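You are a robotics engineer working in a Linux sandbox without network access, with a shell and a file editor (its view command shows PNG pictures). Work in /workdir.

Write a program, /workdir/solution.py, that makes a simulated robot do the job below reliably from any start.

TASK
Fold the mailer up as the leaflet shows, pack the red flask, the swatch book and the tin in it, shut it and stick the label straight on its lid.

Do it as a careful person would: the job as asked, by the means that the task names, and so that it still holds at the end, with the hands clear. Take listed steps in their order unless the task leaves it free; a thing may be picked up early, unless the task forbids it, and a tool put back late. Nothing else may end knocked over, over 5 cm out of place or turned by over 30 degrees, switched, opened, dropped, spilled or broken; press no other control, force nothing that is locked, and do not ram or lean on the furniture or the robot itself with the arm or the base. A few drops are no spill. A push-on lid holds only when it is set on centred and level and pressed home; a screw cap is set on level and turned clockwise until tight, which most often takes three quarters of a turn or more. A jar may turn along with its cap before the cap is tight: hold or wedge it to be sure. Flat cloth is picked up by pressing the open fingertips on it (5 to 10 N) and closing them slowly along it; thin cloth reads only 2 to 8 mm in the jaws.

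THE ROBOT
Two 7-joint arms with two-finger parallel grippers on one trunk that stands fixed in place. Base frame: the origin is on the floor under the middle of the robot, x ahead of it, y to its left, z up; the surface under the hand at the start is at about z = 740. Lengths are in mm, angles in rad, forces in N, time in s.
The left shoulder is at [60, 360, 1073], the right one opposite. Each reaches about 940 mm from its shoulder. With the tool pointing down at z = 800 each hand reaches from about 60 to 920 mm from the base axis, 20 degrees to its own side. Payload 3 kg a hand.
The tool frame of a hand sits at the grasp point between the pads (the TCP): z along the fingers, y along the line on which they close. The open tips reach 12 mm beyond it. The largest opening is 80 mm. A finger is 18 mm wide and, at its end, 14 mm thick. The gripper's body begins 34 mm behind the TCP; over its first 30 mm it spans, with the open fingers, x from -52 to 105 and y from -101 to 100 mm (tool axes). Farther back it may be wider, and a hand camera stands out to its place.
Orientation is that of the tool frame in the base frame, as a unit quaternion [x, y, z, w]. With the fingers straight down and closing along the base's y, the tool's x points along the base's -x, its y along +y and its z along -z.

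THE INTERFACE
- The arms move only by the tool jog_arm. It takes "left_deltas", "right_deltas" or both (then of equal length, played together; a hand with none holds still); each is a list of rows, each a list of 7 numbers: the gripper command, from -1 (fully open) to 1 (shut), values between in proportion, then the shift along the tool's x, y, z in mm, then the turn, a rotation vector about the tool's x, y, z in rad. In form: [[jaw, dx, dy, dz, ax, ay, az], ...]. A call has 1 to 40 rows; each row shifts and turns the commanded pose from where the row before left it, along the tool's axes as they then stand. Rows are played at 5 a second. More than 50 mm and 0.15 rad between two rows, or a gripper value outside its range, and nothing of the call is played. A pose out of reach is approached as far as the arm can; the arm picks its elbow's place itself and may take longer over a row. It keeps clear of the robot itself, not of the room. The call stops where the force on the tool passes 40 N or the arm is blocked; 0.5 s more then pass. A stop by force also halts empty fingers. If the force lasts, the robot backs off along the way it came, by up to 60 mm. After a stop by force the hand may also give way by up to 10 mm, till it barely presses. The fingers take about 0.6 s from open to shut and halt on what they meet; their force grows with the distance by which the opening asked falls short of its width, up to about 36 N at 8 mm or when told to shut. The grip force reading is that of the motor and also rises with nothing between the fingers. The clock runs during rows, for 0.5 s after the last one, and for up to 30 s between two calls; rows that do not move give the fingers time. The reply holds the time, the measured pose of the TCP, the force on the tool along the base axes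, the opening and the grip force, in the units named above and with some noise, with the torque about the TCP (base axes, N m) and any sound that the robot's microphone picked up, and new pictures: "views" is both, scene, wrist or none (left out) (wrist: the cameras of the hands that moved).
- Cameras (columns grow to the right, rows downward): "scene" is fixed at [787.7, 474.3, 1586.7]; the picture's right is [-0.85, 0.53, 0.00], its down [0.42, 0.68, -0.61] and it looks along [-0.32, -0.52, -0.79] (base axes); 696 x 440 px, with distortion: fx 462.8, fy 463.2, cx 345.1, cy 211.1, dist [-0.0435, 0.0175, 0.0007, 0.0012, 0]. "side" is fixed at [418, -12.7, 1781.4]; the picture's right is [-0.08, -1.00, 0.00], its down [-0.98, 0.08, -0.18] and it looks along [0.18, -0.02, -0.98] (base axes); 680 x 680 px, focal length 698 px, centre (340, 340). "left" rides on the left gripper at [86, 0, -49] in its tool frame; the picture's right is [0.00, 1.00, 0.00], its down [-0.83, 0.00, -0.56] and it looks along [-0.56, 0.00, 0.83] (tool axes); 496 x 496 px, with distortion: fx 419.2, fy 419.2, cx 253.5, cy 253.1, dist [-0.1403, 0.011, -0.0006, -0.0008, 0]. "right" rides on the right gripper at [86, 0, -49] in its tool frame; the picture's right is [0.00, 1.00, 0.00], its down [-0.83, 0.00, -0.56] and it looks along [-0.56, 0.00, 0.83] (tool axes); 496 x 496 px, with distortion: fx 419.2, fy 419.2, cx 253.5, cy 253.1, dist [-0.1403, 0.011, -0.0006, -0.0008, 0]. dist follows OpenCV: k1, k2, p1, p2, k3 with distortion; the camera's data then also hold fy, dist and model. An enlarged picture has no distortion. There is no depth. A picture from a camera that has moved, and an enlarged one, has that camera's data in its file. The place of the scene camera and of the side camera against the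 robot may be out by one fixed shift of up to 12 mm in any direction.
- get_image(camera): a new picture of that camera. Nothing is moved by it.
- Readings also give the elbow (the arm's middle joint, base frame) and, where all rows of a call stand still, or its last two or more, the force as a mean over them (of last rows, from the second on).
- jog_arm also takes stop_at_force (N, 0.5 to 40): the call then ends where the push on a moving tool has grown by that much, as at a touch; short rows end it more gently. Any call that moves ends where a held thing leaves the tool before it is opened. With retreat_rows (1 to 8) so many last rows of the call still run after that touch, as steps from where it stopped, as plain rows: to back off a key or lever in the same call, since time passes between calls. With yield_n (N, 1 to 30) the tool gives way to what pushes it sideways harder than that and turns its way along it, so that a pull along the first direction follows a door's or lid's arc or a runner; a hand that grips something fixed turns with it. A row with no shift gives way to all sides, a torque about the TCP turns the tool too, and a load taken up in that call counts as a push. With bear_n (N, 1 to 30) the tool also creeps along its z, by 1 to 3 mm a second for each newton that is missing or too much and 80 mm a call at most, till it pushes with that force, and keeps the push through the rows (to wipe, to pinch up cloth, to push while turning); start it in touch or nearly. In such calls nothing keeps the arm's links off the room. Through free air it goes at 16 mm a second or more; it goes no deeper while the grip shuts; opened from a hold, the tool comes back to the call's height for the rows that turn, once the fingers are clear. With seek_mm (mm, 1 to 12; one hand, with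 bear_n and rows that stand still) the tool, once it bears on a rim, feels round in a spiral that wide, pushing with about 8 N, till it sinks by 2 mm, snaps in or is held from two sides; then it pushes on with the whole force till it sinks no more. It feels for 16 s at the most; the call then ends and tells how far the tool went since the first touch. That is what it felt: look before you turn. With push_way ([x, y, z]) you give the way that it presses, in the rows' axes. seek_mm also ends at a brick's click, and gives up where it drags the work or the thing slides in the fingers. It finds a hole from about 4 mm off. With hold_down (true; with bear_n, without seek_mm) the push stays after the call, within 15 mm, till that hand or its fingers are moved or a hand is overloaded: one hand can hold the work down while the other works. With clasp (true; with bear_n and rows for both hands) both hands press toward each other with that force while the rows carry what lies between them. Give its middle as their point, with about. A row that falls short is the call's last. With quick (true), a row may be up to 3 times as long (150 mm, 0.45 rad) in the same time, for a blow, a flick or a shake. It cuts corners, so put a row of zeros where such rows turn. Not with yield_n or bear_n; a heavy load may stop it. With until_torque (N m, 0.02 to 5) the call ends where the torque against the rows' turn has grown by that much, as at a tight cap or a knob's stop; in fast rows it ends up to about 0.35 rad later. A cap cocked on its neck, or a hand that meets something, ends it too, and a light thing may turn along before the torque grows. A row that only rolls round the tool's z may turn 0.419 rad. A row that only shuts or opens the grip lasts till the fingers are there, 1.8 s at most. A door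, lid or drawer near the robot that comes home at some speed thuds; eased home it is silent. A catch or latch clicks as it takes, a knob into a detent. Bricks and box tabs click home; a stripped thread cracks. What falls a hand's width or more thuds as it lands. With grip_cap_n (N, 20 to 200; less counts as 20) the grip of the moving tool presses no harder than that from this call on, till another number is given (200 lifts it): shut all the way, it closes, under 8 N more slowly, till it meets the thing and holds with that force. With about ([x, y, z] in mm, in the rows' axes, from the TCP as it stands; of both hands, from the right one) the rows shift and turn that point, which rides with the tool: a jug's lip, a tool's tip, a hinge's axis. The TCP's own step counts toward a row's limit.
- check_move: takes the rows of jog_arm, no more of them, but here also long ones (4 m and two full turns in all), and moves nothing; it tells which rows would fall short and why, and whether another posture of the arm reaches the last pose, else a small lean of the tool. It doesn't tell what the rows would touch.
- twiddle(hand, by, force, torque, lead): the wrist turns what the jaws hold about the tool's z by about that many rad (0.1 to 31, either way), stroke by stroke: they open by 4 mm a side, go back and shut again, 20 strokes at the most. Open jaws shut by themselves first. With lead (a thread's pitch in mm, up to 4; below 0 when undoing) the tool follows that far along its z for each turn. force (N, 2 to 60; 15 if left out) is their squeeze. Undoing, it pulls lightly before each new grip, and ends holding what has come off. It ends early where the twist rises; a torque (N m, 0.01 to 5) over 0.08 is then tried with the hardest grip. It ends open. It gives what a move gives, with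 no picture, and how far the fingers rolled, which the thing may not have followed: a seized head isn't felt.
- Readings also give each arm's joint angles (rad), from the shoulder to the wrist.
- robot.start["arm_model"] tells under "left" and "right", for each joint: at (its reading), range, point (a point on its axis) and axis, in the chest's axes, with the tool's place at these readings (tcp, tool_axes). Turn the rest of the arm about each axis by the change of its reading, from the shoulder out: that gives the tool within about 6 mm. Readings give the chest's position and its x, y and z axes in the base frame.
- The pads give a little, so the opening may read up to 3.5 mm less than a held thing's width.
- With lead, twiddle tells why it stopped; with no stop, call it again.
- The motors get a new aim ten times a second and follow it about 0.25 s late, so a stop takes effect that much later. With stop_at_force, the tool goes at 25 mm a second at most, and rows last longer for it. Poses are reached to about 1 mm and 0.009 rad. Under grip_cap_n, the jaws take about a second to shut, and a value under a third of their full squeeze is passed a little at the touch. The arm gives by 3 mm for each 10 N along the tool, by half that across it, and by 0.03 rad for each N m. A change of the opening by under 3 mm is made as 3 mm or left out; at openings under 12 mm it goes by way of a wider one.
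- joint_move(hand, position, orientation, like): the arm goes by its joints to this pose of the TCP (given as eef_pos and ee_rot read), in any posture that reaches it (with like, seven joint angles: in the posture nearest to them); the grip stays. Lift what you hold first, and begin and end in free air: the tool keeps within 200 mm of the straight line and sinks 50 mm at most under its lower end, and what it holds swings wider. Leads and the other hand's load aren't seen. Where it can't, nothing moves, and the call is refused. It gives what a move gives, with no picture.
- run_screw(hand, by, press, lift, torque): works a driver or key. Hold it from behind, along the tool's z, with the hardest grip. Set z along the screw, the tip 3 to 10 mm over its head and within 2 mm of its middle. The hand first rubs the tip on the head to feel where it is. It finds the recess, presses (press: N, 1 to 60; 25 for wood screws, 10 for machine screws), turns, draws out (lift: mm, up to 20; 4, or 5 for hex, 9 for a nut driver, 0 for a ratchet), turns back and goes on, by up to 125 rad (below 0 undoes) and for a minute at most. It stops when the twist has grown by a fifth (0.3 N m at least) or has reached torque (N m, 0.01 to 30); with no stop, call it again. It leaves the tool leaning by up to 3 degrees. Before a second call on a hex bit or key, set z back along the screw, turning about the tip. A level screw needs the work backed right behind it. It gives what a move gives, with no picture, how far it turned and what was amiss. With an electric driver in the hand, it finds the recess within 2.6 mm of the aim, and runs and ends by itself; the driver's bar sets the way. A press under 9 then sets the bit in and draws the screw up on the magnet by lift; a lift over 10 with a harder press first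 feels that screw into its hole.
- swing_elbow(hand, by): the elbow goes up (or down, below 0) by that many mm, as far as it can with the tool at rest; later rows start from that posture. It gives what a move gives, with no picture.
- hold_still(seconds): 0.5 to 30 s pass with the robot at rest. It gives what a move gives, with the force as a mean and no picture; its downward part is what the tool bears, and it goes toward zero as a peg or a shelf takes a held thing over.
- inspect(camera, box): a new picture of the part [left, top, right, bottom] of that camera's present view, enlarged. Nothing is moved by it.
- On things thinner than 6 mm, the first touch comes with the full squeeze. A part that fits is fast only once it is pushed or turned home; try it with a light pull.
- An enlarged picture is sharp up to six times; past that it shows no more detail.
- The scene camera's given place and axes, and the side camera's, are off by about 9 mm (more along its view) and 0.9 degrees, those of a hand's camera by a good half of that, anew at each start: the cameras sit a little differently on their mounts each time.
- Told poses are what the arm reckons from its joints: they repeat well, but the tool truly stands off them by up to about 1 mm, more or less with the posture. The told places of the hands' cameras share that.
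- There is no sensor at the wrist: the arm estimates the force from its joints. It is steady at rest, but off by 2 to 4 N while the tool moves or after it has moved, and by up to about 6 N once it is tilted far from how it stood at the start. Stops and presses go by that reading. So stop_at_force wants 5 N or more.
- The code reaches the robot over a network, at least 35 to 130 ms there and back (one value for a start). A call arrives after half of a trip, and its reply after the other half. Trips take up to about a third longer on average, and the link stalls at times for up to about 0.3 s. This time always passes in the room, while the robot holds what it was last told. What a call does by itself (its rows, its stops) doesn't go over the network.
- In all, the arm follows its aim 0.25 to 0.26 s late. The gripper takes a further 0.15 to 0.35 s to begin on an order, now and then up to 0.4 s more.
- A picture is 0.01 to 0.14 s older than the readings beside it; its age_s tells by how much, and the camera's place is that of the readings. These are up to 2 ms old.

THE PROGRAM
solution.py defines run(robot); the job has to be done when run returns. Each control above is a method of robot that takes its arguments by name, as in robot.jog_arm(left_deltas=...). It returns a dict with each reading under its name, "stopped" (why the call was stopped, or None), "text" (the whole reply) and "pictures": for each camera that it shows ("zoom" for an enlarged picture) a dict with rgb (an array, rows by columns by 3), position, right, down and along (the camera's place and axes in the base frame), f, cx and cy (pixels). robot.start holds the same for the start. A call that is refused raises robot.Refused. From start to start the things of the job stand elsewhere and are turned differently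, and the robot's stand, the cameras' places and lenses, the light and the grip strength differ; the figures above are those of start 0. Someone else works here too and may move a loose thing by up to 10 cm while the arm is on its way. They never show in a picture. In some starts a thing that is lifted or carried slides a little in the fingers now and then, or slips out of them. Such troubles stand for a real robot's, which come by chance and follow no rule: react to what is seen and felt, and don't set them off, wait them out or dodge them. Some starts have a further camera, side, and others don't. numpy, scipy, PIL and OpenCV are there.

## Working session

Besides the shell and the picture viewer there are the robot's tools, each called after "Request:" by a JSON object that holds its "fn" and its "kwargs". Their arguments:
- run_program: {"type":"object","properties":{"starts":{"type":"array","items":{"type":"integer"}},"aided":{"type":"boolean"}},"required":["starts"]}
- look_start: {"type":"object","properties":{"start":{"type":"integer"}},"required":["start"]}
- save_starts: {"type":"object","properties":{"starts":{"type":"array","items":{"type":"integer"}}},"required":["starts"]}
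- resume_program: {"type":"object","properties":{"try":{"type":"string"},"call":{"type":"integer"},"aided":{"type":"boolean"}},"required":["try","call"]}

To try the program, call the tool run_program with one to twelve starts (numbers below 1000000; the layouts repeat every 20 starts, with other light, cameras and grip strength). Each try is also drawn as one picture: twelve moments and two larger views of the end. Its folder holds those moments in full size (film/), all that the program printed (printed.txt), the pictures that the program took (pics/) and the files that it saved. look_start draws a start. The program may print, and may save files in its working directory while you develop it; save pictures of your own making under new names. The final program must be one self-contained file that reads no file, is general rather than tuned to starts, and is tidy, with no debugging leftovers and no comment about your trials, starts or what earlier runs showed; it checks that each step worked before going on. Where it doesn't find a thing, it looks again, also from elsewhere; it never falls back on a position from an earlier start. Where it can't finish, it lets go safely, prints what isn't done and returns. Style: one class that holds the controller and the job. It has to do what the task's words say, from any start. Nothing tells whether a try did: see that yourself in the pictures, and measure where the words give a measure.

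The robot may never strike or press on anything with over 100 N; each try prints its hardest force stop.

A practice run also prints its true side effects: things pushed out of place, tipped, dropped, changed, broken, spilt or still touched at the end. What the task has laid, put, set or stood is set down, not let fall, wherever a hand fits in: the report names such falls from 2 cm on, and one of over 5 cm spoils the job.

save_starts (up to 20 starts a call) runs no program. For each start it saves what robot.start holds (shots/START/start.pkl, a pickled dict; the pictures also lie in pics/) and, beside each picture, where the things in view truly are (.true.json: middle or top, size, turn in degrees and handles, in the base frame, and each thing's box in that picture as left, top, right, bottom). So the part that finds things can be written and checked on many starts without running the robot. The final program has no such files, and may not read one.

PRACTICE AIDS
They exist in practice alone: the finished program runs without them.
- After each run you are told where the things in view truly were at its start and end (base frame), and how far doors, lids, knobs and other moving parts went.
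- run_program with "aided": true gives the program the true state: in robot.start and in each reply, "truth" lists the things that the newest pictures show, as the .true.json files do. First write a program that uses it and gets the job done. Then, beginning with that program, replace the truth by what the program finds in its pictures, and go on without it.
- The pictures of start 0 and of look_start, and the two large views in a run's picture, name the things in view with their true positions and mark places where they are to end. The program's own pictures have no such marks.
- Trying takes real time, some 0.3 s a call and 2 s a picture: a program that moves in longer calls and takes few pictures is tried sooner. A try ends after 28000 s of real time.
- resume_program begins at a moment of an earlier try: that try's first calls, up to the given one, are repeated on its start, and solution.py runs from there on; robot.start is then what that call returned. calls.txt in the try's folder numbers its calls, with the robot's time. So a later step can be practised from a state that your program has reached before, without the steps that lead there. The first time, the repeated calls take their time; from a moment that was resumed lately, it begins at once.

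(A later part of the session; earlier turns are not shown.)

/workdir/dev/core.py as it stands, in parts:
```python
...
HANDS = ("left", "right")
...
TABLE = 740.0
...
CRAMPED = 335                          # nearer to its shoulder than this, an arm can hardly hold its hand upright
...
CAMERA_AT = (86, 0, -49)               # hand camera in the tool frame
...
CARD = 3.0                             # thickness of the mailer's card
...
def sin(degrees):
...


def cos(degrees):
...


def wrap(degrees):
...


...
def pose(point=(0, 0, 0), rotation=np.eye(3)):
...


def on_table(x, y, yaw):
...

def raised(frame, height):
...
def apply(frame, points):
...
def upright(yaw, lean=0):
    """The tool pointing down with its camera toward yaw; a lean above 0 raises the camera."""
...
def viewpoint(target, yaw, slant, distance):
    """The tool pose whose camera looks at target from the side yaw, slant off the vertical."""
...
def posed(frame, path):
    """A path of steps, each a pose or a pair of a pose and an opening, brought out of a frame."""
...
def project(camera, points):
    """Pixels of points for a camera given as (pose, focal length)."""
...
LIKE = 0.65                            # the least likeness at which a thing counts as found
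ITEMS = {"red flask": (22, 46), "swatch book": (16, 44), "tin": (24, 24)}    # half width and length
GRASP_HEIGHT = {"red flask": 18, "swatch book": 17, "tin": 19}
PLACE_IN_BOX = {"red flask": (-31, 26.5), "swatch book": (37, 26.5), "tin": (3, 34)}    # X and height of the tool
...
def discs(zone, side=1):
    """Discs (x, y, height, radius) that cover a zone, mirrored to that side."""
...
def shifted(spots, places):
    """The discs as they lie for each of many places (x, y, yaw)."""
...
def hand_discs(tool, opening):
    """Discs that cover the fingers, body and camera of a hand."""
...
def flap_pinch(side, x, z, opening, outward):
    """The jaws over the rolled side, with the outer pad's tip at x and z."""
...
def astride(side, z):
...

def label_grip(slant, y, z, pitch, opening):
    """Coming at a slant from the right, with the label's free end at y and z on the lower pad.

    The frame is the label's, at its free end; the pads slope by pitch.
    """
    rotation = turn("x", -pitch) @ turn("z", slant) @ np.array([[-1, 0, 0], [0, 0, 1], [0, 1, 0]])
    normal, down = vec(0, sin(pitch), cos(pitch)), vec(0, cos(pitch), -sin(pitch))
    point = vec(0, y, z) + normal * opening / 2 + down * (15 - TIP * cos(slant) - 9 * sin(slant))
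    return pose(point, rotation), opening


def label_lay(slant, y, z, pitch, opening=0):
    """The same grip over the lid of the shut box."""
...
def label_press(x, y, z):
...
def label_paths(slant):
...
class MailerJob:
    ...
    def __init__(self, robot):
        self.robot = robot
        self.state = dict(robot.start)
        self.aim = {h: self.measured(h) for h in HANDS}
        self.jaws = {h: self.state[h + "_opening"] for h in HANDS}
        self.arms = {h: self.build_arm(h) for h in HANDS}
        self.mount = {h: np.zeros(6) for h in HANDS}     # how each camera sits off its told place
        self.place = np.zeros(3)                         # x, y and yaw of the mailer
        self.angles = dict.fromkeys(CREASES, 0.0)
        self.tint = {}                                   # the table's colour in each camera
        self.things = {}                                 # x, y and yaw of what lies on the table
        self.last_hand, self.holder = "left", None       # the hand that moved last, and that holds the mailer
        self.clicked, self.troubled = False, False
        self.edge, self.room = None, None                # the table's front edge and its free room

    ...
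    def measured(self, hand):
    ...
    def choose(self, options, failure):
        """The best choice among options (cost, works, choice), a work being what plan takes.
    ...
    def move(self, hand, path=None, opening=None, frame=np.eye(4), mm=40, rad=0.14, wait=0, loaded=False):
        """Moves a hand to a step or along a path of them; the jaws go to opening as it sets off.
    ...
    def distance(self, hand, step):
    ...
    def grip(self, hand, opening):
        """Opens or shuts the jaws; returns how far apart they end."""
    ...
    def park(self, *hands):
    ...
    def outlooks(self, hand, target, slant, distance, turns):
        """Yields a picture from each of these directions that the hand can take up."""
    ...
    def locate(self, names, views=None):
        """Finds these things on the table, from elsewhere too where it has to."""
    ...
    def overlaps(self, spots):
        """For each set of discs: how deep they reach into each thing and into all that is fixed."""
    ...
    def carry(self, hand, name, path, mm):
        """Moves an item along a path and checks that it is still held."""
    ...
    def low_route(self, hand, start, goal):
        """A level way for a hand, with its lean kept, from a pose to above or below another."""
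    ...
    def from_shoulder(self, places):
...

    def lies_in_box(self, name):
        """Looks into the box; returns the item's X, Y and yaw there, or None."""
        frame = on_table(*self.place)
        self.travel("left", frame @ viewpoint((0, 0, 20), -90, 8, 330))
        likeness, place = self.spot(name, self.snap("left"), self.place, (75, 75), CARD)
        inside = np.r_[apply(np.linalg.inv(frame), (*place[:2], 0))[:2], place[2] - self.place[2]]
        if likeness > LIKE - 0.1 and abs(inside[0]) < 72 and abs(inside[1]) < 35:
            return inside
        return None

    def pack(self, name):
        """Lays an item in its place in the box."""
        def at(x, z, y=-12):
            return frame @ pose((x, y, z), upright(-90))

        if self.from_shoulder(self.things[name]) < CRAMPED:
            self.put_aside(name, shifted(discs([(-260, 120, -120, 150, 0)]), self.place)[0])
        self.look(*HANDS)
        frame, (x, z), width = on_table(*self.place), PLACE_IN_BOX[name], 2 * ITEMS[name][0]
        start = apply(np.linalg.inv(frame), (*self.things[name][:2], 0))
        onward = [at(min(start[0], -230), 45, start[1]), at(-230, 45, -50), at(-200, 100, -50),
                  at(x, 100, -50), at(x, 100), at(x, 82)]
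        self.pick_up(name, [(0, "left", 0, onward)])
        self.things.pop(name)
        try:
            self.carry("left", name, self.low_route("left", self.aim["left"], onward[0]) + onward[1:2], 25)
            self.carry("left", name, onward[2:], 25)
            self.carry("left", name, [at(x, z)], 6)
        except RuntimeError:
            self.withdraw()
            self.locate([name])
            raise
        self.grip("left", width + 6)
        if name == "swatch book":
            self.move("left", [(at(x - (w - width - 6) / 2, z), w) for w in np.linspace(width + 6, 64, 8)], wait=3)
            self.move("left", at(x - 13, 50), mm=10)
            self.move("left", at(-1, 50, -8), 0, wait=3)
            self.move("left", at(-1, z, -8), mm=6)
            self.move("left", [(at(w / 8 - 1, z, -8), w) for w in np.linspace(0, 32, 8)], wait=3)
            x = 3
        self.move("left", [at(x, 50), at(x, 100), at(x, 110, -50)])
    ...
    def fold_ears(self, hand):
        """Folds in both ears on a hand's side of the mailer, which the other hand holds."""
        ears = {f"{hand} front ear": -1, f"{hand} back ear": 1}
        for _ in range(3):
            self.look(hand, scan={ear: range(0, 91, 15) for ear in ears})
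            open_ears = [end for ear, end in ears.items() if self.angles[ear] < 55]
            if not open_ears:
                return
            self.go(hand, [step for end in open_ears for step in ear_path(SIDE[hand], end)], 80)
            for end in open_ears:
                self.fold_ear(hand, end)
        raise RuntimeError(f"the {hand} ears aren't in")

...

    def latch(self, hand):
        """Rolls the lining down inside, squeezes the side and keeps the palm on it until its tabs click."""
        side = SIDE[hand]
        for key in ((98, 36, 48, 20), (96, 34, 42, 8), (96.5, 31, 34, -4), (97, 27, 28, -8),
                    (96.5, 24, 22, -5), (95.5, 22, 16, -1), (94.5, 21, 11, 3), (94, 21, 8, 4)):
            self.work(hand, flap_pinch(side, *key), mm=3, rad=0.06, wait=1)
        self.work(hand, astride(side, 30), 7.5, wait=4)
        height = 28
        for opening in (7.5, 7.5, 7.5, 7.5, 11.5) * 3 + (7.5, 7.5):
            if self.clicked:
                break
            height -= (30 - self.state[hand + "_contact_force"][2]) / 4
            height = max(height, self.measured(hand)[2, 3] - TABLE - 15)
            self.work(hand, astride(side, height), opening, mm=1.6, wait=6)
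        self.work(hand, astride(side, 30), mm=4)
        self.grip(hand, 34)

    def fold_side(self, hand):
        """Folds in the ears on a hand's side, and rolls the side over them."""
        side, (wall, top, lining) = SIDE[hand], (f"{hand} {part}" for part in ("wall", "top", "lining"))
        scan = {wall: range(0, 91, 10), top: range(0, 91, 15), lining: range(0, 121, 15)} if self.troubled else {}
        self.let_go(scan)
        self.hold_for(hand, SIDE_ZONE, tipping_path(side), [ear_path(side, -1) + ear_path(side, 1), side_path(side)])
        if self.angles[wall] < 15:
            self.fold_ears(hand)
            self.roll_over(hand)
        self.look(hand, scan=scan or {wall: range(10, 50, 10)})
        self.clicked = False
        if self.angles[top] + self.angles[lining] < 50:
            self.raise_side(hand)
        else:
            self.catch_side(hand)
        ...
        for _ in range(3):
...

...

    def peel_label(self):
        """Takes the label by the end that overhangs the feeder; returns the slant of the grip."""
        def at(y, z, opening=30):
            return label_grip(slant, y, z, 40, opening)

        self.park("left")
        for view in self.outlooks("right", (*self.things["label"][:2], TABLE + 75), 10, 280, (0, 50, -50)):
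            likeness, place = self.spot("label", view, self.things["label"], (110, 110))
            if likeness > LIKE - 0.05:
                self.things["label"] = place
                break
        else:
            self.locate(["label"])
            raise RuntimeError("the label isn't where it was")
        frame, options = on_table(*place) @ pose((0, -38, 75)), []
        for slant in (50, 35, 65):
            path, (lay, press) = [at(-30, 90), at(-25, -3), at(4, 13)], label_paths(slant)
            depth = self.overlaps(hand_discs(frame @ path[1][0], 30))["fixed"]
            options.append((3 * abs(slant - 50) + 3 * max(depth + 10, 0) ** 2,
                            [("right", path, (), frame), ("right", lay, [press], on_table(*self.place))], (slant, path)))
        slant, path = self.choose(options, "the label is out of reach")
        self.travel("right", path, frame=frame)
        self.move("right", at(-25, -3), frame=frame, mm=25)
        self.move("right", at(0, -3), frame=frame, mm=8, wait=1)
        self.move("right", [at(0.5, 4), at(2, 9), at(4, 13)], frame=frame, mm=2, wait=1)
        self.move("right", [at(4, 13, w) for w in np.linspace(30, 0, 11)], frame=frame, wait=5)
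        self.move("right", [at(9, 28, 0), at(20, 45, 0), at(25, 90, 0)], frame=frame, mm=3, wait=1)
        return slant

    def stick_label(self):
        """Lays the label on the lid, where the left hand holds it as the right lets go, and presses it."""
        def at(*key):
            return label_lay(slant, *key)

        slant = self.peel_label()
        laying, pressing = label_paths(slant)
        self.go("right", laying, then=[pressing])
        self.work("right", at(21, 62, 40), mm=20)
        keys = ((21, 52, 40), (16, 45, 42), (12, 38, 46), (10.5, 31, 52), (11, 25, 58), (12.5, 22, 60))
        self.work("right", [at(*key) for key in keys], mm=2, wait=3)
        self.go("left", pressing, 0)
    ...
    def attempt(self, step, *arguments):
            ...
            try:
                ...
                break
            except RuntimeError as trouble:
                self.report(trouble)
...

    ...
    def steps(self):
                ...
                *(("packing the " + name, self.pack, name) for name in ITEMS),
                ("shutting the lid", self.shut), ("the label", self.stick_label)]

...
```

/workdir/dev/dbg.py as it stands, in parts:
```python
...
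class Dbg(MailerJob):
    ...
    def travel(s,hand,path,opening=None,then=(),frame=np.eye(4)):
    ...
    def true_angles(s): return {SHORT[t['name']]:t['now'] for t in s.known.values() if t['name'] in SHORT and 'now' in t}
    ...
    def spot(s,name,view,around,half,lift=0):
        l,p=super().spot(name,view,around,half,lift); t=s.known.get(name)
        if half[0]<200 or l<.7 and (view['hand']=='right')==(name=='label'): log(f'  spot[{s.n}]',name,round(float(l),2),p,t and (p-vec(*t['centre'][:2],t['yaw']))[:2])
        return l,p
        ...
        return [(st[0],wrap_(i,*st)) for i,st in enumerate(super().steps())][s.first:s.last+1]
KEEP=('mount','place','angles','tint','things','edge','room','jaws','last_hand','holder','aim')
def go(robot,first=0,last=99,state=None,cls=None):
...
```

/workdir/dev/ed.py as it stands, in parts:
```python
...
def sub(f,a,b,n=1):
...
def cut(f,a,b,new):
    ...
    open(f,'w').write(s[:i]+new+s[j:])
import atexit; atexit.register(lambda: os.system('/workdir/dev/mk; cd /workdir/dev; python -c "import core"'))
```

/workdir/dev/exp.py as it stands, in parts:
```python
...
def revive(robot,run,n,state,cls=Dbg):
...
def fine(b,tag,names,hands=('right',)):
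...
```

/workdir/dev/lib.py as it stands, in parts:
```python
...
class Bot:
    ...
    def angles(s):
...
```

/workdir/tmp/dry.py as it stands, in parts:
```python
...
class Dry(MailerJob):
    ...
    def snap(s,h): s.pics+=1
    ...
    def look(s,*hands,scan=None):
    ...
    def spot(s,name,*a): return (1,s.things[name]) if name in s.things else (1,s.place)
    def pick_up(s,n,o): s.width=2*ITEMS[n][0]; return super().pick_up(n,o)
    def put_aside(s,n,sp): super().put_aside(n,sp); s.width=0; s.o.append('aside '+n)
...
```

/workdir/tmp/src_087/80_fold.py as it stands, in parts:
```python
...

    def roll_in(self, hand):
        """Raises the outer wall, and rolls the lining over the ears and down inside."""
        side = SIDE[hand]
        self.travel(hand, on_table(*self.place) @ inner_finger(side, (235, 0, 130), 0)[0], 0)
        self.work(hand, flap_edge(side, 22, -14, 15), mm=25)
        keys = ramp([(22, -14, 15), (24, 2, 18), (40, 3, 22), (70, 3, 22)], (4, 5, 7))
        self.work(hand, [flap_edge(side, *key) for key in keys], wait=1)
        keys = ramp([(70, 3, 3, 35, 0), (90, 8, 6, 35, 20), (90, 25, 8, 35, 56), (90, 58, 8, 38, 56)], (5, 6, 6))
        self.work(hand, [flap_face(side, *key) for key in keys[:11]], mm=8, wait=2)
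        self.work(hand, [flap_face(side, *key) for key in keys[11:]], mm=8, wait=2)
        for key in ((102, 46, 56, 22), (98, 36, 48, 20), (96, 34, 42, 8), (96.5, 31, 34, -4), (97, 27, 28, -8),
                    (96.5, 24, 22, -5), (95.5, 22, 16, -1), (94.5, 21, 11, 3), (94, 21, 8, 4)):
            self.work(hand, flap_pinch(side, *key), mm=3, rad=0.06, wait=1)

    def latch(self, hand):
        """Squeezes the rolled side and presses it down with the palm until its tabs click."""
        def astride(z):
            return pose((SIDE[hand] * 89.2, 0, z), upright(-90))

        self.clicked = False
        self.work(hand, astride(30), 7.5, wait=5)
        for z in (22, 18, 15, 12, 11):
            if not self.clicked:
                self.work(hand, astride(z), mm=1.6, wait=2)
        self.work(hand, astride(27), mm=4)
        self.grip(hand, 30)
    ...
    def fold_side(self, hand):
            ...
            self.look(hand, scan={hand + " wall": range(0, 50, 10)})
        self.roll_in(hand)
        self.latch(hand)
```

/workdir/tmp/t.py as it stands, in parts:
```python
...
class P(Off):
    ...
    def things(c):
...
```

```bash
cd /workdir; cat > tmp/e1.py <<'E'
import sys; sys.path.insert(0,'/workdir/dev')
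from ed import *
cut('80','    def latch(self, hand):','    def fold_side(self, hand):','''    def roll_in(self, hand):
        """Rolls the lining down inside, between the closing jaws."""
        for key in ((98, 36, 48, 20), (96, 34, 42, 8), (96.5, 31, 34, -4), (97, 27, 28, -8),
                    (96.5, 24, 22, -5), (95.5, 22, 16, -1), (94.5, 21, 11, 3)):
            self.work(hand, flap_pinch(SIDE[hand], *key), mm=3, rad=0.06, wait=1)

    def latch(self, hand):
        """Keeps the tabs over their slots with a loose grip, and presses the side with the palm until they click."""
        side, opening = SIDE[hand], 9.4
        for _ in range(6):
            self.work(hand, astride(side, 31), 14, mm=3, wait=2)
            self.work(hand, astride(side, 31), opening, wait=5)
            tight, height = self.state[hand + "_finger_force"] > 22, 24
            opening += 0.3 if tight else -0.15
            for _ in range(0 if tight else 6):
                if not self.clicked:
                    self.work(hand, astride(side, height), mm=1.5, wait=5)
                    height -= (32 - np.linalg.norm(self.state[hand + "_contact_force"])) / 3
                    height = max(height, self.measured(hand)[2, 3] - TABLE - 16)
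            self.work(hand, astride(side, 31), mm=3)
            if self.clicked:
                break
        self.grip(hand, 34)

''')
sub('80','''        for _ in range(3):
            if not self.clicked:
                self.latch(hand)
''','''        self.roll_in(hand)
        self.latch(hand)
''')
E
python tmp/e1.py; cat > solution.py <<'E'
import sys; sys.path.insert(0,'/workdir/dev')
from exp import *
class X(Dbg):
    def work(b,*a,**k):
        super().work(*a,**k); N=['right wall','right top','right lining','back']
        T=b.true_angles(); a,c,d=(T[n] for n in N[:3])
        x=93.25+55*cos(a)+7*cos(a+c)+55.5*cos(a+c+d); z=1.5+55*sin(a)+7*sin(a+c)+55.5*sin(a+c+d)
        fine(b,f"tab {x:.1f} {z:.1f} g{b.state['right_finger_force']:.0f}",N[1::2])
def run(robot):
    b=revive(robot,'094_start19',272,4,X); b.holder='left'
    b.latch('right')
E
```

```text
(no output)
```

Request:
{"fn": "resume_program", "kwargs": {"try": "094_start19", "call": 272, "aided": true}}

```text
start 19: the program ran to its end; ended at 584 s after 9 calls; force stops 0; side effects: proof box front is still touched; picture: runs/100_start19/film.png
truly, at the start (base frame, mm): mailer middle [490.0, -49.0, 741.0], turned -105.0 degrees; red flask middle [392.0, 253.0, 749.0], turned 32.0 degrees; mailer inside top [494.0, -50.0, 743.0], turned -105.0 degrees; swatch book middle [707.0, 218.0, 748.0], turned 13.0 degrees; tin middle [562.0, 371.0, 749.0], turned 67.0 degrees; label middle [512.0, -343.0, 815.0], turned -105.0 degrees; mailer right lid wing middle [627.0, -190.0, 741.0], turned to 0.0 degrees (shut 90.0, open 0.0); mailer right back ear middle [541.0, -181.0, 741.0], turned to 0.0 degrees (shut 90.0, open 0.0); mailer lid middle [651.0, -91.0, 741.0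], turned to -0.0 degrees (shut 90.0, open 0.0); mailer back wall middle [572.0, -70.0, 741.0], turned to -0.0 degrees (shut 90.0, open 0.0); mailer tuck flap middle [727.0, -110.0, 741.0], turned to -0.0 degrees (shut 90.0, open 0.0); mailer right outer wall middle [460.0, -166.0, 741.0], turned to -0.0 degrees (shut 90.0, open 0.0); mailer right wall top middle [452.0, -196.0, 741.0], turned to 0.0 degrees (shut 90.0, open 0.0); mailer left lid wing middle [678.0, 8.0, 741.0], turned to 0.0 degrees (shut 90.0, open 0.0); mailer right inner wall middle [444.0, -225.0, 741.0], turned to 0.0 degrees (shut 90.0, open 0.0); label feeder middle [555.0, -355.0, 777.0], turned -105.0 degrees
truly, at the end (base frame, mm): mailer middle [585.0, 107.0, 742.0], turned -80.0 degrees; red flask middle [392.0, 253.0, 749.0], turned 32.0 degrees; mailer inside top [589.0, 108.0, 743.0], turned -80.0 degrees; swatch book middle [707.0, 218.0, 748.0], turned 13.0 degrees; tin middle [562.0, 371.0, 749.0], turned 67.0 degrees; label middle [512.0, -343.0, 815.0], turned -105.0 degrees; mailer right inner wall middle [600.0, 22.0, 771.0], turned to 100.2 degrees (shut 90.0, open 0.0); mailer right outer wall middle [601.0, 15.0, 769.0], turned to 89.6 degrees (shut 90.0, open 0.0); mailer right wall top middle [600.0, 18.0, 797.0], turned to 78.9 degrees (shut 90.0, open 0.0); mailer right front ear middle [568.0, 13.0, 769.0], turned to 89.5 degrees (shut 90.0, open 0.0); mailer right back ear middle [632.0, 24.0, 769.0], turned to 89.5 degrees (shut 90.0, open 0.0); mailer left front ear middle [536.0, 195.0, 769.0], turned to 78.4 degrees (shut 90.0, open 0.0); mailer front wall middle [528.0, 97.0, 769.0], turned to 88.0 degrees (shut 90.0, open 0.0); mailer left outer wall middle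 [564.0, 226.0, 742.0], turned to 0.5 degrees (shut 90.0, open 0.0); mailer left back ear middle [601.0, 204.0, 769.0], turned to 82.1 degrees (shut 90.0, open 0.0); mailer back wall middle [642.0, 117.0, 769.0], turned to 87.8 degrees (shut 90.0, open 0.0)
truly, parts that move: mailer right lid wing turns from 90 (shut) to 0 (open) degrees: 0 at the start, 0 to 0.1 on the way, 0.1 at the end; mailer right back ear turns from 90 (shut) to 0 (open) degrees: 0 at the start, 0 to 90 on the way, 89.5 at the end; mailer lid turns from 90 (shut) to 0 (open) degrees: -0 at the start, -0 to -0 on the way, -0 at the end; mailer back wall turns from 90 (shut) to 0 (open) degrees: -0 at the start, -0 to 87.8 on the way, 87.8 at the end; mailer tuck flap turns from 90 (shut) to 0 (open) degrees: -0 at the start, -0 to -0 on the way, -0 at the end; mailer right outer wall turns from 90 (shut) to 0 (open) degrees: -0 at the start, -0 to 90.5 on the way, 89.6 at the end; mailer right wall top turns from 90 (shut) to 0 (open) degrees: 0 at the start, 0 to 80.3 on the way, 78.9 at the end; mailer left lid wing turns from 90 (shut) to 0 (open) degrees: 0 at the start, 0 to 0 on the way, 0 at the end
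tab 80.4 5.4 g2 rt=55.7 ba=81.5 [88.2 -0.7 27.4] F[-1  2  5] o14.3 
tab 86.7 4.4 g8 rt=60.1 ba=81.8 [89.6 -0.8 26.8] F[1 1 4] o9.0 
tab 86.7 4.3 g8 rt=61.9 ba=82.1 [89.5 -0.4 26.4] F[ 4 -5 18] o9.0 
tab 86.7 3.7 g9 rt=67.1 ba=82.4 [89.4  0.1 26.1] F[ 4 -6 24] o9.2 
tab 86.7 3.3 g9 rt=71.0 ba=82.7 [89.3  0.3 25.7] F[ 5 -8 29] o9.2 
tab 86.7 2.8 g9 rt=74.8 ba=83.0 [89.2  0.5 25.4] F[ 5 -7 28] o9.5 
tab 86.7 2.2 g10 rt=80.2 ba=87.7 [89.2  0.6 24.7] F[ 6 -6 31] o9.5 CLICK
tab 86.7 2.2 g10 rt=80.3 ba=87.8 [89.9 -0.7 24.9] F[2 3 0] o9.5 CLICK
```

```bash
cd /workdir; cat src/35_things.py; sed -n 1,200p src/40_zones.py | head -70; ls runs/091_start0 runs/091_start0/film; tail -25 runs/091_start0/log.txt | cut -c1-200
```

```text
def warmth(rgb):
    red, _, blue = cv2.split(rgb)
    return np.clip((red - blue) / (red + blue + 0.1) / 0.3 - 0.9, 0, 1)


def blueness(rgb):
    red, _, blue = cv2.split(rgb)
    return np.clip((blue - red - 0.05) / 0.2, 0, 1)


def whiteness(rgb):
    return np.log(np.clip(rgb[..., 1], 0.65, None))


LIKE = 0.65                            # the least likeness at which a thing counts as found
ITEMS = {"red flask": (22, 46), "swatch book": (16, 44), "tin": (24, 24)}    # half width and length
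GRASP_HEIGHT = {"red flask": 18, "swatch book": 17, "tin": 19}
PLACE_IN_BOX = {"red flask": (-31, 26.5), "swatch book": (37, 26.5), "tin": (3, 34)}    # X and height of the tool

# How a thing looks from above: its colour, the height of its outline, and patches of that colour
# (half width, from and to along its length, level), the first of them being its surroundings.
LOOKS = {
    "red flask": (warmth, 13, [(31, -55, 55, 0), (22, -46, 27, 1), (8, 27, 46, 1), (10, -36, 20, 0.6)]),
    "swatch book": (whiteness, 16, [(25, -53, 53, 0), (16, -44, 44, 1), (5, -37, 37, 0.2)]),
    "tin": (blueness, 17, [(33, -33, 33, 0), (24, -24, 24, 1), (12, -12, 12, 0.4)]),
    "label": (whiteness, 75, [(42, -50, 54, 0), (42, -7, 54, -0.6), (28, -38, 38, 1), (21, -32, -5, 0.2), (21, -5, 30, 0.5)]),
}


def best_match(name, image, yaws, step):
    """Likeness, offset from the image's middle and yaw of the best match of a thing's look."""
    count, best = int(68 / step), (-1, None, None)
    u, v = np.mgrid[-count:count + 1, -count:count + 1].astype(np.float32) * step
    for yaw in yaws:
        x, y = cos(yaw) * u + sin(yaw) * v, cos(yaw) * v - sin(yaw) * u
        x, y = (np.hypot(x, y), 0 * y) if name == "tin" else (np.abs(x), y)
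        pattern, mask = np.zeros_like(u), np.zeros_like(u)
        for half, start, end, level in LOOKS[name][2]:
            share = np.clip(np.minimum(half - x, np.minimum(y - start, end - y)) / step + 0.5, 0, 1)
            pattern, mask = pattern + share * (level - pattern), np.maximum(mask, share)
        mask /= mask.sum()
        pattern -= (pattern * mask).sum()
        spread = cv2.filter2D(image ** 2, -1, mask) - cv2.filter2D(image, -1, mask) ** 2
        likeness = cv2.filter2D(image, -1, pattern * mask) / np.sqrt((spread + 0.005) * (pattern ** 2 * mask).sum())
        likeness = likeness[count:-count, count:-count]
        at = np.unravel_index(likeness.argmax(), likeness.shape)
        if likeness[at] > best[0]:
            best = (likeness[at], (np.array(at) - (np.array(likeness.shape) - 1) / 2) * step, yaw)
    return best


# The map of the table.
CELL, MAP_HALF, MAP_FRAME = 5, (500, 750), on_table(550, 0, 0)
MAP = np.dstack(np.meshgrid(np.arange(50, 1051, CELL), np.arange(-750, 751, CELL), TABLE, indexing="ij"))

WORK_PLACE = vec(550, 20, -90)         # where both arms reach all of the box best

# Zones that the mailer or the hands take up: X from and to, Y from and to, and the lowest height.
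BLANK = [(-143, 143, -112, 112, 0), (-211, 211, -58, 58, 0), (-128, 128, 112, 215, 0), (-78, 78, 215, 270, 0)]
FRONT_ZONE = BLANK + [(-45, 45, -232, -112, 0)]
BACK_ZONE = [(-22, 22, 270, 425, 0), (-110, 110, 130, 400, 30), (-105, 105, -175, -20, 30)]
CARRY_ZONE = [(-80, 80, -160, 45, 55), (-170, 170, -75, -40, 55)]
EAR_ZONE = [(140, 245, 30, 95, 0), (80, 300, -175, 90, 30)]
SIDE_ZONE = EAR_ZONE + [(200, 255, -20, 20, 0), (95, 345, -125, 50, 30), (95, 300, 50, 125, 30)]
CLOSING_ZONE = [(-460, -95, -110, 110, 40), (-460, 460, -45, 195, 85)]


def footprint(name):
    """The rectangle that a thing stands on, and its height; the label's is that of its feeder."""
    if name == "label":
        return -62, 62, -38, 106, 80
    return -ITEMS[name][0], ITEMS[name][0], -ITEMS[name][1], ITEMS[name][1], 20


def discs(zone, side=1):
    """Discs (x, y, height, radius) that cover a zone, mirrored to that side."""
    def middles(low, high):
        count = int((high - low) / 25) + 1
        return low + (np.arange(count) + 0.5) * (high - low) / count

    return np.array([(side * x, y, z, 13) for x0, x1, y0, y1, z in zone
                     for x in middles(x0, x1) for y in middles(y0, y1)])


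def shifted(spots, places):
    """The discs as they lie for each of many places (x, y, yaw)."""
    x, y, yaw = np.reshape(places, (-1, 3)).T[..., None]
    u, v, height, radius = spots.T
    return np.stack(np.broadcast_arrays(x + cos(yaw) * u - sin(yaw) * v, y + sin(yaw) * u + cos(yaw) * v,
                                        height, radius), axis=-1).astype(np.float32)


def grid(*axes):
    return np.stack(np.meshgrid(*axes), axis=-1).reshape(-1, len(axes)).astype(float)


def unlike(costs, places, count):
    """So many pairs of a cost and a place: the cheapest first, and none like an earlier one."""
    best = []
    for _ in range(count):
        best.append((costs.min(), places[costs.argmin()]))
        costs = np.where(np.abs((places - best[-1][1]) * (1, 1, 3)).max(axis=1) < 35, np.inf, costs)
    return best


def hand_discs(tool, opening):
    """Discs that cover the fingers, body and camera of a hand."""
    parts = [(0, sign * (opening / 2 + 8), z, 10) for sign in (-1, 1) for z in (2, -16)]
    parts += [(0, y, -58, 24) for y in np.linspace(-80, 80, 7)] + [(90, 0, -66, 20), (-40, 0, -64, 18)]
    parts += [(0, 0, z, 52) for z in (-130, -190, -250)]
    points, radii = apply(tool, np.array(parts)[:, :3]), np.array(parts)[:, 3]
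    return np.column_stack([points[:, :2], points[:, 2] - TABLE - radii, radii])
runs/091_start0:
calls.pkl
calls.txt
film
film.png
log.txt
pics
printed.txt
solution.py
state0.pkl
state1.pkl
state10.pkl
state11.pkl
state12.pkl
state13.pkl
state2.pkl
state3.pkl
state4.pkl
state5.pkl
state6.pkl
state7.pkl
state8.pkl
state9.pkl
trace.txt
v019_look.jpg
v063_look.jpg
v080_look.jpg
v125_look.jpg
v139_look.jpg
v154_look.jpg
v161_look.jpg
v175_look.jpg
v190_look.jpg
v197_look.jpg
v237_look.jpg
v251_look.jpg
v258_look.jpg
v288_look.jpg
v305_look.jpg
v327_look.jpg
v353_look.jpg
v357_look.jpg
v379_look.jpg
v406_look.jpg
v428_look.jpg
v452_look.jpg

runs/091_start0/film:
00_0s.png
01_44s.png
02_82s.png
03_113s.png
04_166s.png
05_247s.png
06_353s.png
07_495s.png
08_684s.png
09_800s.png
10_936s.png
11_1039s.png
  bring [ 512.  -14. -104.] -> [512. -52. -83.] left
[305] t=648 look q=0.99  | rbe=90 rt=79 rl=100 rwa=90 lfe=90 rfe=90 ba=89 li=-13 fr=89 lbe=90 lwa=90 lt=80 ll=99 err [-0.5 -0.6  0.2]
== 7 the right wing (call 307, t=653, 21:14)
[327] t=697 look q=0.98  | rbe=90 rt=79 rl=100 rwa=90 rwi=95 lfe=90 rfe=90 ba=90 li=-12 fr=89 lbe=90 lwa=90 lt=80 ll=99 err [-0.8 -0.5  0. ]
== 8 the left wing and the tuck (call 327, t=697, 21:15)
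[353] t=772 look q=0.99  | rbe=90 rt=78 rl=101 rwa=90 rwi=95 lfe=90 rfe=90 ba=90 li=-11 fr=89 lbe=90 lwa=90 lt=80 lwi=98 ll=99 tu=70 err [-0.2 -0.2 -0.3]
== 9 packing the red flask (call 353, t=772, 21:17)
[357] t=775 look q=0.98  | rbe=90 rt=78 rl=101 rwa=90 rwi=95 lfe=90 rfe=90 ba=90 li=-11 fr=89 lbe=90 lwa=90 lt=80 lwi=98 ll=99 tu=70 err [-0.2 -0.1 -0.3]
  spot[362] red flask 0.84 [472. 276. 169.] [1. 1.]
  spot[375] red flask 0.88 [523.6 -28.7  94.5] [ 0.6 -0.7]
== 10 packing the swatch book (call 375, t=810, 21:17)
[379] t=816 look q=0.97  | rbe=90 rt=78 rl=101 rwa=90 rwi=95 lfe=90 rfe=90 ba=90 li=-11 fr=90 lbe=90 lwa=90 lt=80 lwi=98 ll=99 tu=70 err [-0.1 -0.3 -0.5]
  spot[384] swatch book 0.79 [658.  254.5 120. ] [ 1.  -0.5]
  spot[402] swatch book 0.67 [ 529.3 -109.6   95. ] [ 0.3 -1.6]
== 11 packing the tin (call 402, t=861, 21:18)
[406] t=866 look q=0.98  | rbe=90 rt=78 rl=101 rwa=90 rwi=95 lfe=90 rfe=90 ba=90 li=-12 fr=90 lbe=90 lwa=90 lt=80 lwi=98 ll=99 tu=70 err [-0.  -0.3 -0.4]
  spot[411] tin 0.86 [553.  270.5   0. ] [ 1.  -1.5]
  spot[424] tin 0.88 [515.3 -63.    0. ] [ 0.3 -1. ]
== 12 shutting the lid (call 424, t=898, 21:18)
[428] t=902 look q=0.99  | rbe=90 rt=78 rl=101 rwa=90 rwi=95 lfe=90 rfe=90 ba=90 li=-12 fr=90 lbe=90 lwa=90 lt=80 lwi=98 ll=99 tu=70 err [-0.1 -0.1 -0.3]
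[452] t=952 look q=1.00  | rbe=90 rt=78 rl=101 rwa=90 rwi=95 lfe=90 rfe=90 ba=91 li=90 fr=89 lbe=90 lwa=90 lt=80 lwi=96 ll=99 tu=90 err [-0.2 -0.4 -0.2]
== 13 the label (call 452, t=952, 21:19)
  spot[455] label 0.8 [ 671.  -326.5  237.5] [ 0.  -0.5]
[488] t=1039 END | rbe=90 rt=78 rl=101 rwa=90 rwi=95 lfe=90 rfe=90 ba=91 li=92 fr=89 lbe=90 lwa=90 lt=80 lwi=96 ll=99 tu=88 err [-1.   2.7 -1.2]
{'red flask': ([527.0, -8.0, 752.0], 87.0, 0), 'swatch book': ([531.0, -108.0, 751.0], 94.0, 0), 'tin': ([517.0, -62.0, 752.0], -156.0, 0), 'label': ([529.0, -79.0, 796.0], -87.0, 4)}
```

View /workdir/runs/091_start0/film.png

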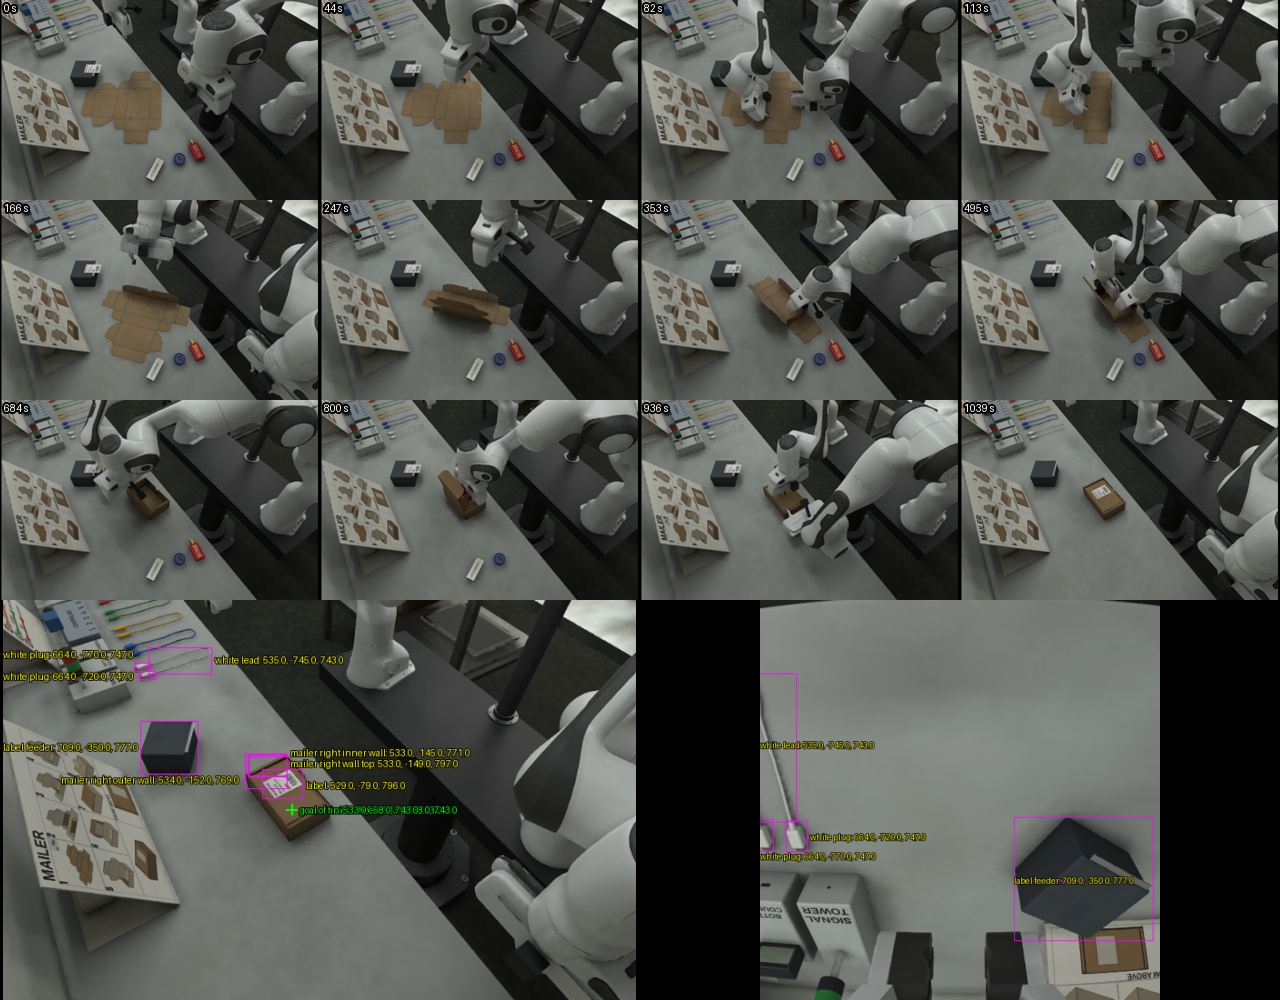

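```bash
cd /workdir; cat > tmp/v.py <<'E'
import sys; sys.path.insert(0,'/workdir/dev')
from core import *
np.set_printoptions(precision=0,suppress=True,linewidth=200)
cam=pose(CAMERA_AT,np.column_stack([(0,1,0),(-.83,0,-.56),(-.56,0,.83)]))
pts=[(-28,0,0),(28,0,0),(28,76,0),(-28,76,0)]
for slant in (35,50,65):
  for y,z in((-30,90),(-50,70),(-60,60),(-25,-3),(25,90),(-30,130)):
    T=label_grip(slant,y,z,40,30)[0]
    print(slant,y,z,project((T@cam,419),np.array(pts,float)).ravel(), 'tips',project((T@cam,419),apply(T,[(9,-15,12),(9,15,12)])).ravel())
E
python tmp/v.py
```

```text
35 -30 90 [121. 323. 120. 462. 251. 417. 251. 314.] tips [213. 413. 347. 413.]
35 -50 70 [191. 322. 191. 459. 303. 416. 302. 313.] tips [213. 413. 347. 413.]
35 -60 60 [226. 322. 226. 458. 328. 415. 328. 313.] tips [213. 413. 347. 413.]
35 -25 -3 [293. 344. 293. 567. 414. 467. 413. 324.] tips [213. 413. 347. 413.]
35 25 90 [-47. 334. -50. 520. 164. 446. 165. 320.] tips [213. 413. 347. 413.]
35 -30 130 [ 76. 318.  75. 439. 203. 404. 203. 311.] tips [213. 413. 347. 413.]
50 -30 90 [124. 374. 109. 526. 249. 493. 251. 381.] tips [213. 413. 347. 413.]
50 -50 70 [193. 375. 185. 524. 304. 492. 302. 381.] tips [213. 413. 347. 413.]
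50 -60 60 [227. 375. 222. 523. 331. 492. 327. 381.] tips [213. 413. 347. 413.]
50 -25 -3 [293. 360. 295. 605. 423. 530. 410. 374.] tips [213. 413. 347. 413.]
50 25 90 [-34. 367. -75. 569. 157. 515. 167. 376.] tips [213. 413. 347. 413.]
50 -30 130 [ 79. 378.  62. 509. 199. 484. 204. 383.] tips [213. 413. 347. 413.]
65 -30 90 [122. 429.  90. 600. 246. 582. 250. 452.] tips [213. 413. 347. 413.]
65 -50 70 [192. 430. 174. 599. 307. 582. 303. 453.] tips [213. 413. 347. 413.]
65 -60 60 [226. 430. 215. 599. 337. 582. 329. 453.] tips [213. 413. 347. 413.]
65 -25 -3 [292. 380. 296. 643. 439. 603. 411. 426.] tips [213. 413. 347. 413.]
65 25 90 [ -31.  401. -115.  624.  143.  594.  164.  436.] tips [213. 413. 347. 413.]
65 -30 130 [ 73. 440.  37. 591. 189. 577. 200. 459.] tips [213. 413. 347. 413.]
```

```bash
cd /workdir; grep -l "" runs/0[7-9]*/log.txt | while read f; do grep -B3 -E "TROUBLE.*(slipped|left the tool|isn't in the fingers|was moved)" $f | grep -E "TROUBLE|^==|!!" | cut -c1-150 | sed "s|^|$f |" ; done | sed 's|runs/||;s|/log.txt||' | tail -24; grep -h -o "side effects:.*" -r runs/091*/ --include=*.txt | head
```

```text
086_start18 [98] t=253 TROUBLE the mailer was moved l:[  0 -25  99] F[ 1 -1  0] o80 r:[ -1 289  71] F[2 0 0] o0 | li=13 ba=21 fr=81 err [0.3 2.3 0.3]
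087_start7   !![66] stopped in row 12 (left hand): the held thing left the tool; the commanded pose is now the measured one
087_start7 [66] t=169 TROUBLE stopped in row 12 (left hand): the held thing left the tool; the commanded pose  l:[ -79 -383   42] F[ 0 -1  0] o9 | fr=80 err [-1.
091_start7   !![474] stopped in row 6 (left hand): the held thing left the tool; the commanded pose is now the measured one
091_start7 [482] t=1070 TROUBLE stopped in row 6 (left hand): the held thing left the tool; the commanded pose i | ll=98 lt=81 rfe=90 lwa=90 fr=90 lbe=90 lfe=90 
```

```bash
cd /workdir; cat > tmp/e2.py <<'E'
import sys; sys.path.insert(0,'/workdir/dev')
from ed import *
cut('75','    def lies_in_box(self, name):',None,'''    def lies_in_box(self, name):
        """Looks into the box for an item, and notes which stretch of X it takes up there."""
        frame = on_table(*self.place)
        for side in (0, 25):
            self.travel("left", frame @ viewpoint((0, 0, 20), -90 - side, 8 + side / 3, 330))
            view = self.snap("left")
            likeness, place = max((self.spot(name, view, self.place, (75, 75), lift) for lift in (CARD, CARD + 18)),
                                  key=lambda match: match[0])
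            x, y, _ = apply(np.linalg.inv(frame), (*place[:2], 0))
            if likeness > LIKE - 0.1 and abs(x) < 72 and abs(y) < 35:
                yaw = 0 if name == "tin" else place[2] - self.place[2]
                self.packed[name] = x, np.abs([cos(yaw), sin(yaw)]) @ ITEMS[name]
                return True
        return False

    def spread(self):
        """With the fingers that have laid the swatch book, pushes it and the flask apart for the tin."""
        (x, z), start = PLACE_IN_BOX["swatch book"], self.jaws["left"]
        self.work("left", [(in_box(x - (w - start) / 2, z), w) for w in np.linspace(start, 64, 8)], wait=3)
        self.work("left", in_box(x - 13, 50), mm=10)
        self.work("left", in_box(-1, 50, -8), 0, wait=3)
        self.work("left", in_box(-1, z, -8), mm=6)
        self.work("left", [(in_box(w / 8 - 1, z, -8), w) for w in np.linspace(0, 32, 8)], wait=3)

    def pack(self, name):
        """Lays an item in its place in the box; where that is taken, on top of what is there."""
        self.look(*HANDS)
        if name not in self.things:
            if self.lies_in_box(name):
                return
            self.locate([name])
        if self.from_shoulder(self.things[name]) < CRAMPED:
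            self.put_aside(name, shifted(discs([(-260, 120, -120, 150, 0)]), self.place)[0])
        frame, (x, z), half = on_table(*self.place), PLACE_IN_BOX[name], ITEMS[name][0]
        taken = any(abs(middle - x) < reach + half - 6 for middle, reach in self.packed.values())
        start = apply(np.linalg.inv(frame), (*self.things[name][:2], 0))
        onward = posed(frame, [in_box(min(start[0], -230), 45, start[1]), in_box(-230, 45, -50),
                               in_box(-200, 100, -50), in_box(x, 100, -50), in_box(x, 100), in_box(x, 82)])
        self.pick_up(name, [(0, "left", 0, onward)])
        del self.things[name]
        self.carry("left", name, self.low_route("left", self.aim["left"], onward[0]) + onward[1:2], 25)
        self.carry("left", name, onward[2:], 25)
        self.carry("left", name, [frame @ in_box(x, GRASP_HEIGHT[name] + 24 if taken else z)], 6)
        self.grip("left", 2 * half + 6)
        if name == "swatch book" and not taken:
            self.spread()
        self.move("left", raised(self.aim["left"], 24), mm=10)
        self.work("left", [in_box(x, 100), in_box(x, 110, -50)])
        if not self.lies_in_box(name):
            raise RuntimeError(f"the {name} isn't in the box")
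''')
sub('45','def label_grip(','''def in_box(x, z, y=-12):
    return pose((x, y, z), upright(-90))


def label_grip(''')
sub('50','''        self.last_hand, self.holder =''','''        self.packed = {}                                 # middle and half width, along X, of what lies in the box
        self.slant = None                                # of the right hand's grip, while it has the label
        self.last_hand, self.holder =''')
cut('85','    def peel_label(self):',None,'''    def peel_label(self):
        """Takes the label by the end that overhangs the feeder."""
        def at(y, z, opening=30):
            return label_grip(slant, y, z, 40, opening)

        def on_feeder():
            likeness, seen = self.spot("label", self.snap("right"), place, (20, 20))
            return likeness > LIKE - 0.15 and np.linalg.norm((seen - place)[:2]) < 7

        self.park("left")
        for view in self.outlooks("right", (*self.things["label"][:2], TABLE + 75), 10, 280, (0, 50, -50)):
            likeness, place = self.spot("label", view, self.things["label"], (110, 110))
            if likeness > LIKE - 0.05:
                self.things["label"] = place
                break
        else:
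            self.locate(["label"])
            raise RuntimeError("the label isn't where it was")
        frame, options = on_table(*place) @ pose((0, -38, 75)), []
        for slant in (50, 35, 65):
            path = [label_grip(30, -35, 140, 40, 30), at(-30, 90), at(-25, -3), at(4, 13)]
            (lay, press), depth = label_paths(slant), self.overlaps(hand_discs(frame @ path[2][0], 30))["fixed"]
            works = [("right", path, (), frame), ("right", lay, [press], on_table(*self.place))]
            options.append((3 * abs(slant - 50) + 3 * max(depth + 10, 0) ** 2, works, (slant, path)))
        slant, path = self.choose(options, "the label is out of reach")
        self.travel("right", path, frame=frame)
        if not on_feeder():
            raise RuntimeError("the label was moved")
        self.move("right", path[1:3], frame=frame, mm=25)
        self.move("right", at(0, -3), frame=frame, mm=8, wait=1)
        self.move("right", [at(0.5, 4), at(2, 9), at(4, 13)], frame=frame, mm=2, wait=1)
        self.move("right", [at(4, 13, w) for w in np.linspace(30, 0, 11)], frame=frame, wait=5)
        self.move("right", [at(9, 28, 0), at(20, 45, 0), at(25, 90, 0)], frame=frame, mm=3, wait=1)
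        self.move("right", path[0][0], frame=frame, mm=12, rad=0.08)
        if on_feeder():
            raise RuntimeError("the label didn't come off the feeder")
        self.slant = slant

    def lay_label(self):
        """Lays the label on the lid, where the left hand holds it as the right lets go."""
        def at(*key):
            return label_lay(slant, *key)

        slant = self.slant
        if slant is None:
            return
        laying, pressing = label_paths(slant)
        self.look("left")
        self.park("left")
        self.go("right", laying, then=[pressing])
        self.work("right", at(21, 62, 40), mm=20)
        keys = ((21, 52, 40), (16, 45, 42), (12, 38, 46), (10.5, 31, 52), (11, 25, 58), (12.5, 22, 60))
        self.work("right", [at(*key) for key in keys], mm=2, wait=3)
        self.go("left", pressing, 0)
        self.work("left", [label_press(-10, 14, 75), label_press(14, 14, 63)], mm=20)
        self.work("left", label_press(14, 14, 55), mm=1.5, wait=3)
        self.slant = None
        self.work("right", [at(12.5, 22, 60, w) for w in np.linspace(0, 16, 5)], wait=3)
        self.work("right", [at(0, 20, 60, 16), at(-12, 20, 60, 16)], mm=2, wait=3)
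        self.work("right", [at(-40, 40, 60, 16), at(-80, 120, 40, 16)], mm=12)
        self.park("right")
        self.move("left", raised(self.aim["left"], 14), mm=3)

    def press_label(self):
        """Presses the label down all along, and looks whether it lies straight on the lid."""
        if self.distance("left", on_table(*self.place) @ label_press(14, 14, 70)) > 20:
            self.look(*HANDS)
            self.park("right")
            self.go("left", label_paths(50)[1], 0)
        for y in (-22, 0, 24):
            self.work("left", label_press(22, y, 66), mm=8)
            self.work("left", label_press(22, y, 55), mm=1.5, wait=3)
            self.move("left", raised(self.aim["left"], 14), mm=3)
        self.move("left", raised(self.aim["left"], 12), mm=3)
        self.look("left", scan={"lid": range(60, 101, 10)})
        view = next(self.outlooks("left", (*self.place[:2], TABLE + 58), 10, 300, (60, 100, 20, 140)), None)
        likeness, place = self.spot("label", view or self.snap("left"), self.place, (45, 45), -18)
        self.park(*HANDS)
        if likeness < LIKE - 0.2 or abs(wrap(2 * (place[2] - self.place[2]))) > 16 or self.angles["lid"] < 84:
            raise RuntimeError("the label isn't straight on the shut lid")
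''')
sub('90','''("shutting the lid", self.shut), ("the label", self.stick_label)]''','''("shutting the lid", self.shut), ("taking the label", self.peel_label),
                ("laying the label", self.lay_label), ("pressing the label", self.press_label)]''')
sub('90','''            except RuntimeError as trouble:''','''            except (RuntimeError, self.robot.Refused) as trouble:''')
s=open('/workdir/dev/dbg.py').read().replace("'holder','aim')","'holder','aim','packed','slant')").replace("if half[0]<200 or l<.7","if half[0]<200 or l<.7")
open('/workdir/dev/dbg.py','w').write(s)
E
python tmp/e2.py; cat tmp/dry.py | head -60
```

```text
import sys; sys.path.insert(0,'/workdir/dev')
from core import *
import pickle,time,traceback
np.set_printoptions(precision=0,suppress=True,linewidth=200)
class Dry(MailerJob):
    tries=1
    def __init__(s,st):
        class R:
            start=pickle.load(open(f'/workdir/shots/{st%20}/start.pkl','rb'))
            class Refused(Exception): pass
            def check_move(**k): return {'text':''}
        super().__init__(R); s.place,s.things,s.edge,s.room=pickle.load(open(f'/workdir/tmp/map{st}.pkl','rb'))
        s.cmd=dict(s.aim); s.gaps={}; s.t=0; s.width=0; s.pics=0; s.calls=0
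    def where(s):
        f=[x for x in traceback.extract_stack() if x.filename.endswith('core.py') and x.name not in('call','move','go','work','grip','dwell','snap','travel','attempt','run','approach','carry')]
        return f[-1].name if f[-1].name not in('park',) or len(f)<2 else f[-2].name+'.park'
    def put(s,h,w):
        q,ok=s.follow(h,s.cmd[h],s.posture(h)); r=s.arms[h]['ranges']
        if not ok[0] or (q[0]<r[:,0]-(np.arange(7)==3)*.3).any() or (q[0]>r[:,1]).any(): s.gaps[w+' REACH '+h]=-99
        s.state[h+'_joint angles']=q[0]
        s.state[h+'_eef_pos']=s.cmd[h][:3,3]; s.state[h+'_ee_rot']=Rotation.from_matrix(s.cmd[h][:3,:3]).as_quat()
        s.gaps[w]=min(s.gaps.get(w,999),s.arm_gap('left',s.posture('left'),s.posture('right'))[0,0])
    def call(s,c,**k):
        s.calls+=1; w=s.where()
        if c=='hold_still': s.t+=k['seconds']
        if c=='joint_move':
            h=k['hand']; s.t+=3.5; s.cmd[h]=pose(k['position'],Rotation.from_quat(k['orientation']).as_matrix()); s.state[h+'_joint angles']=k['like']; s.put(h,w)
        if c!='jog_arm': return {'stopped':None,'text':''}
        s.t+=.7; h=next(iter(k))[:-7]
        for r in k[h+'_deltas']:
            s.t+=.2; assert np.linalg.norm(r[1:4])<=50 and np.linalg.norm(r[4:])<=.15
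            s.cmd[h]=s.cmd[h]@pose(r[1:4],spin(r[4:])); s.put(h,w)
            s.state[h+'_opening']=max(40-40*r[0],s.width or 3)
        s.clicked=True
        return {'stopped':None,'text':''}
    def plan(s,hand,path,then=(),frame=np.eye(4)):
        r=super().plan(hand,path,then,frame)
        if traceback.extract_stack()[-2].line.startswith('postures, first') and r[0]>80: s.gaps['strain '+s.where()]=-min(r[0],999)
        return r
    def survey(s): s.park(*HANDS)
    def snap(s,h): s.pics+=1
    def feel(s,h,start,way): s.work(h,pose(4*vec(*way))@start); return 4
    def look(s,*hands,scan=None):
        points = placed(CORNERS, s.place, s.angles)
        target = (points.min(axis=0) + points.max(axis=0)) / 2 * (1, 1, 0.7) + (0, 0, 0.3 * TABLE)
        src=itertools.cycle([s.outlooks(h, target, 30, 440, (65, 125, 95, 30)) for h in hands]); v=[]
        for _ in range(4*len(hands)):
            v+=itertools.islice(next(src),1)
            if len(v)>1: return
        s.gaps['NO LOOK '+str(hands)]=-99
    def approach(s,*a): s.go(*a); s.pics+=1
    def spot(s,name,*a): return (1,s.things[name]) if name in s.things else (1,s.place)
    def pick_up(s,n,o): s.width=2*ITEMS[n][0]; return super().pick_up(n,o)
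    def put_aside(s,n,sp): super().put_aside(n,sp); s.width=0; s.o.append('aside '+n)
    def pack(s,n): super().pack(n); s.width=0
    def report(s,t): traceback.print_exc()
    def job(s,first=0,last=99):
        s.o=[]
        for i,(n,*f) in list(enumerate(s.steps()))[first:last+1]:
            s.gaps={}; s.attempt(*f); bad={k:round(v) for k,v in s.gaps.items() if v<20}
```

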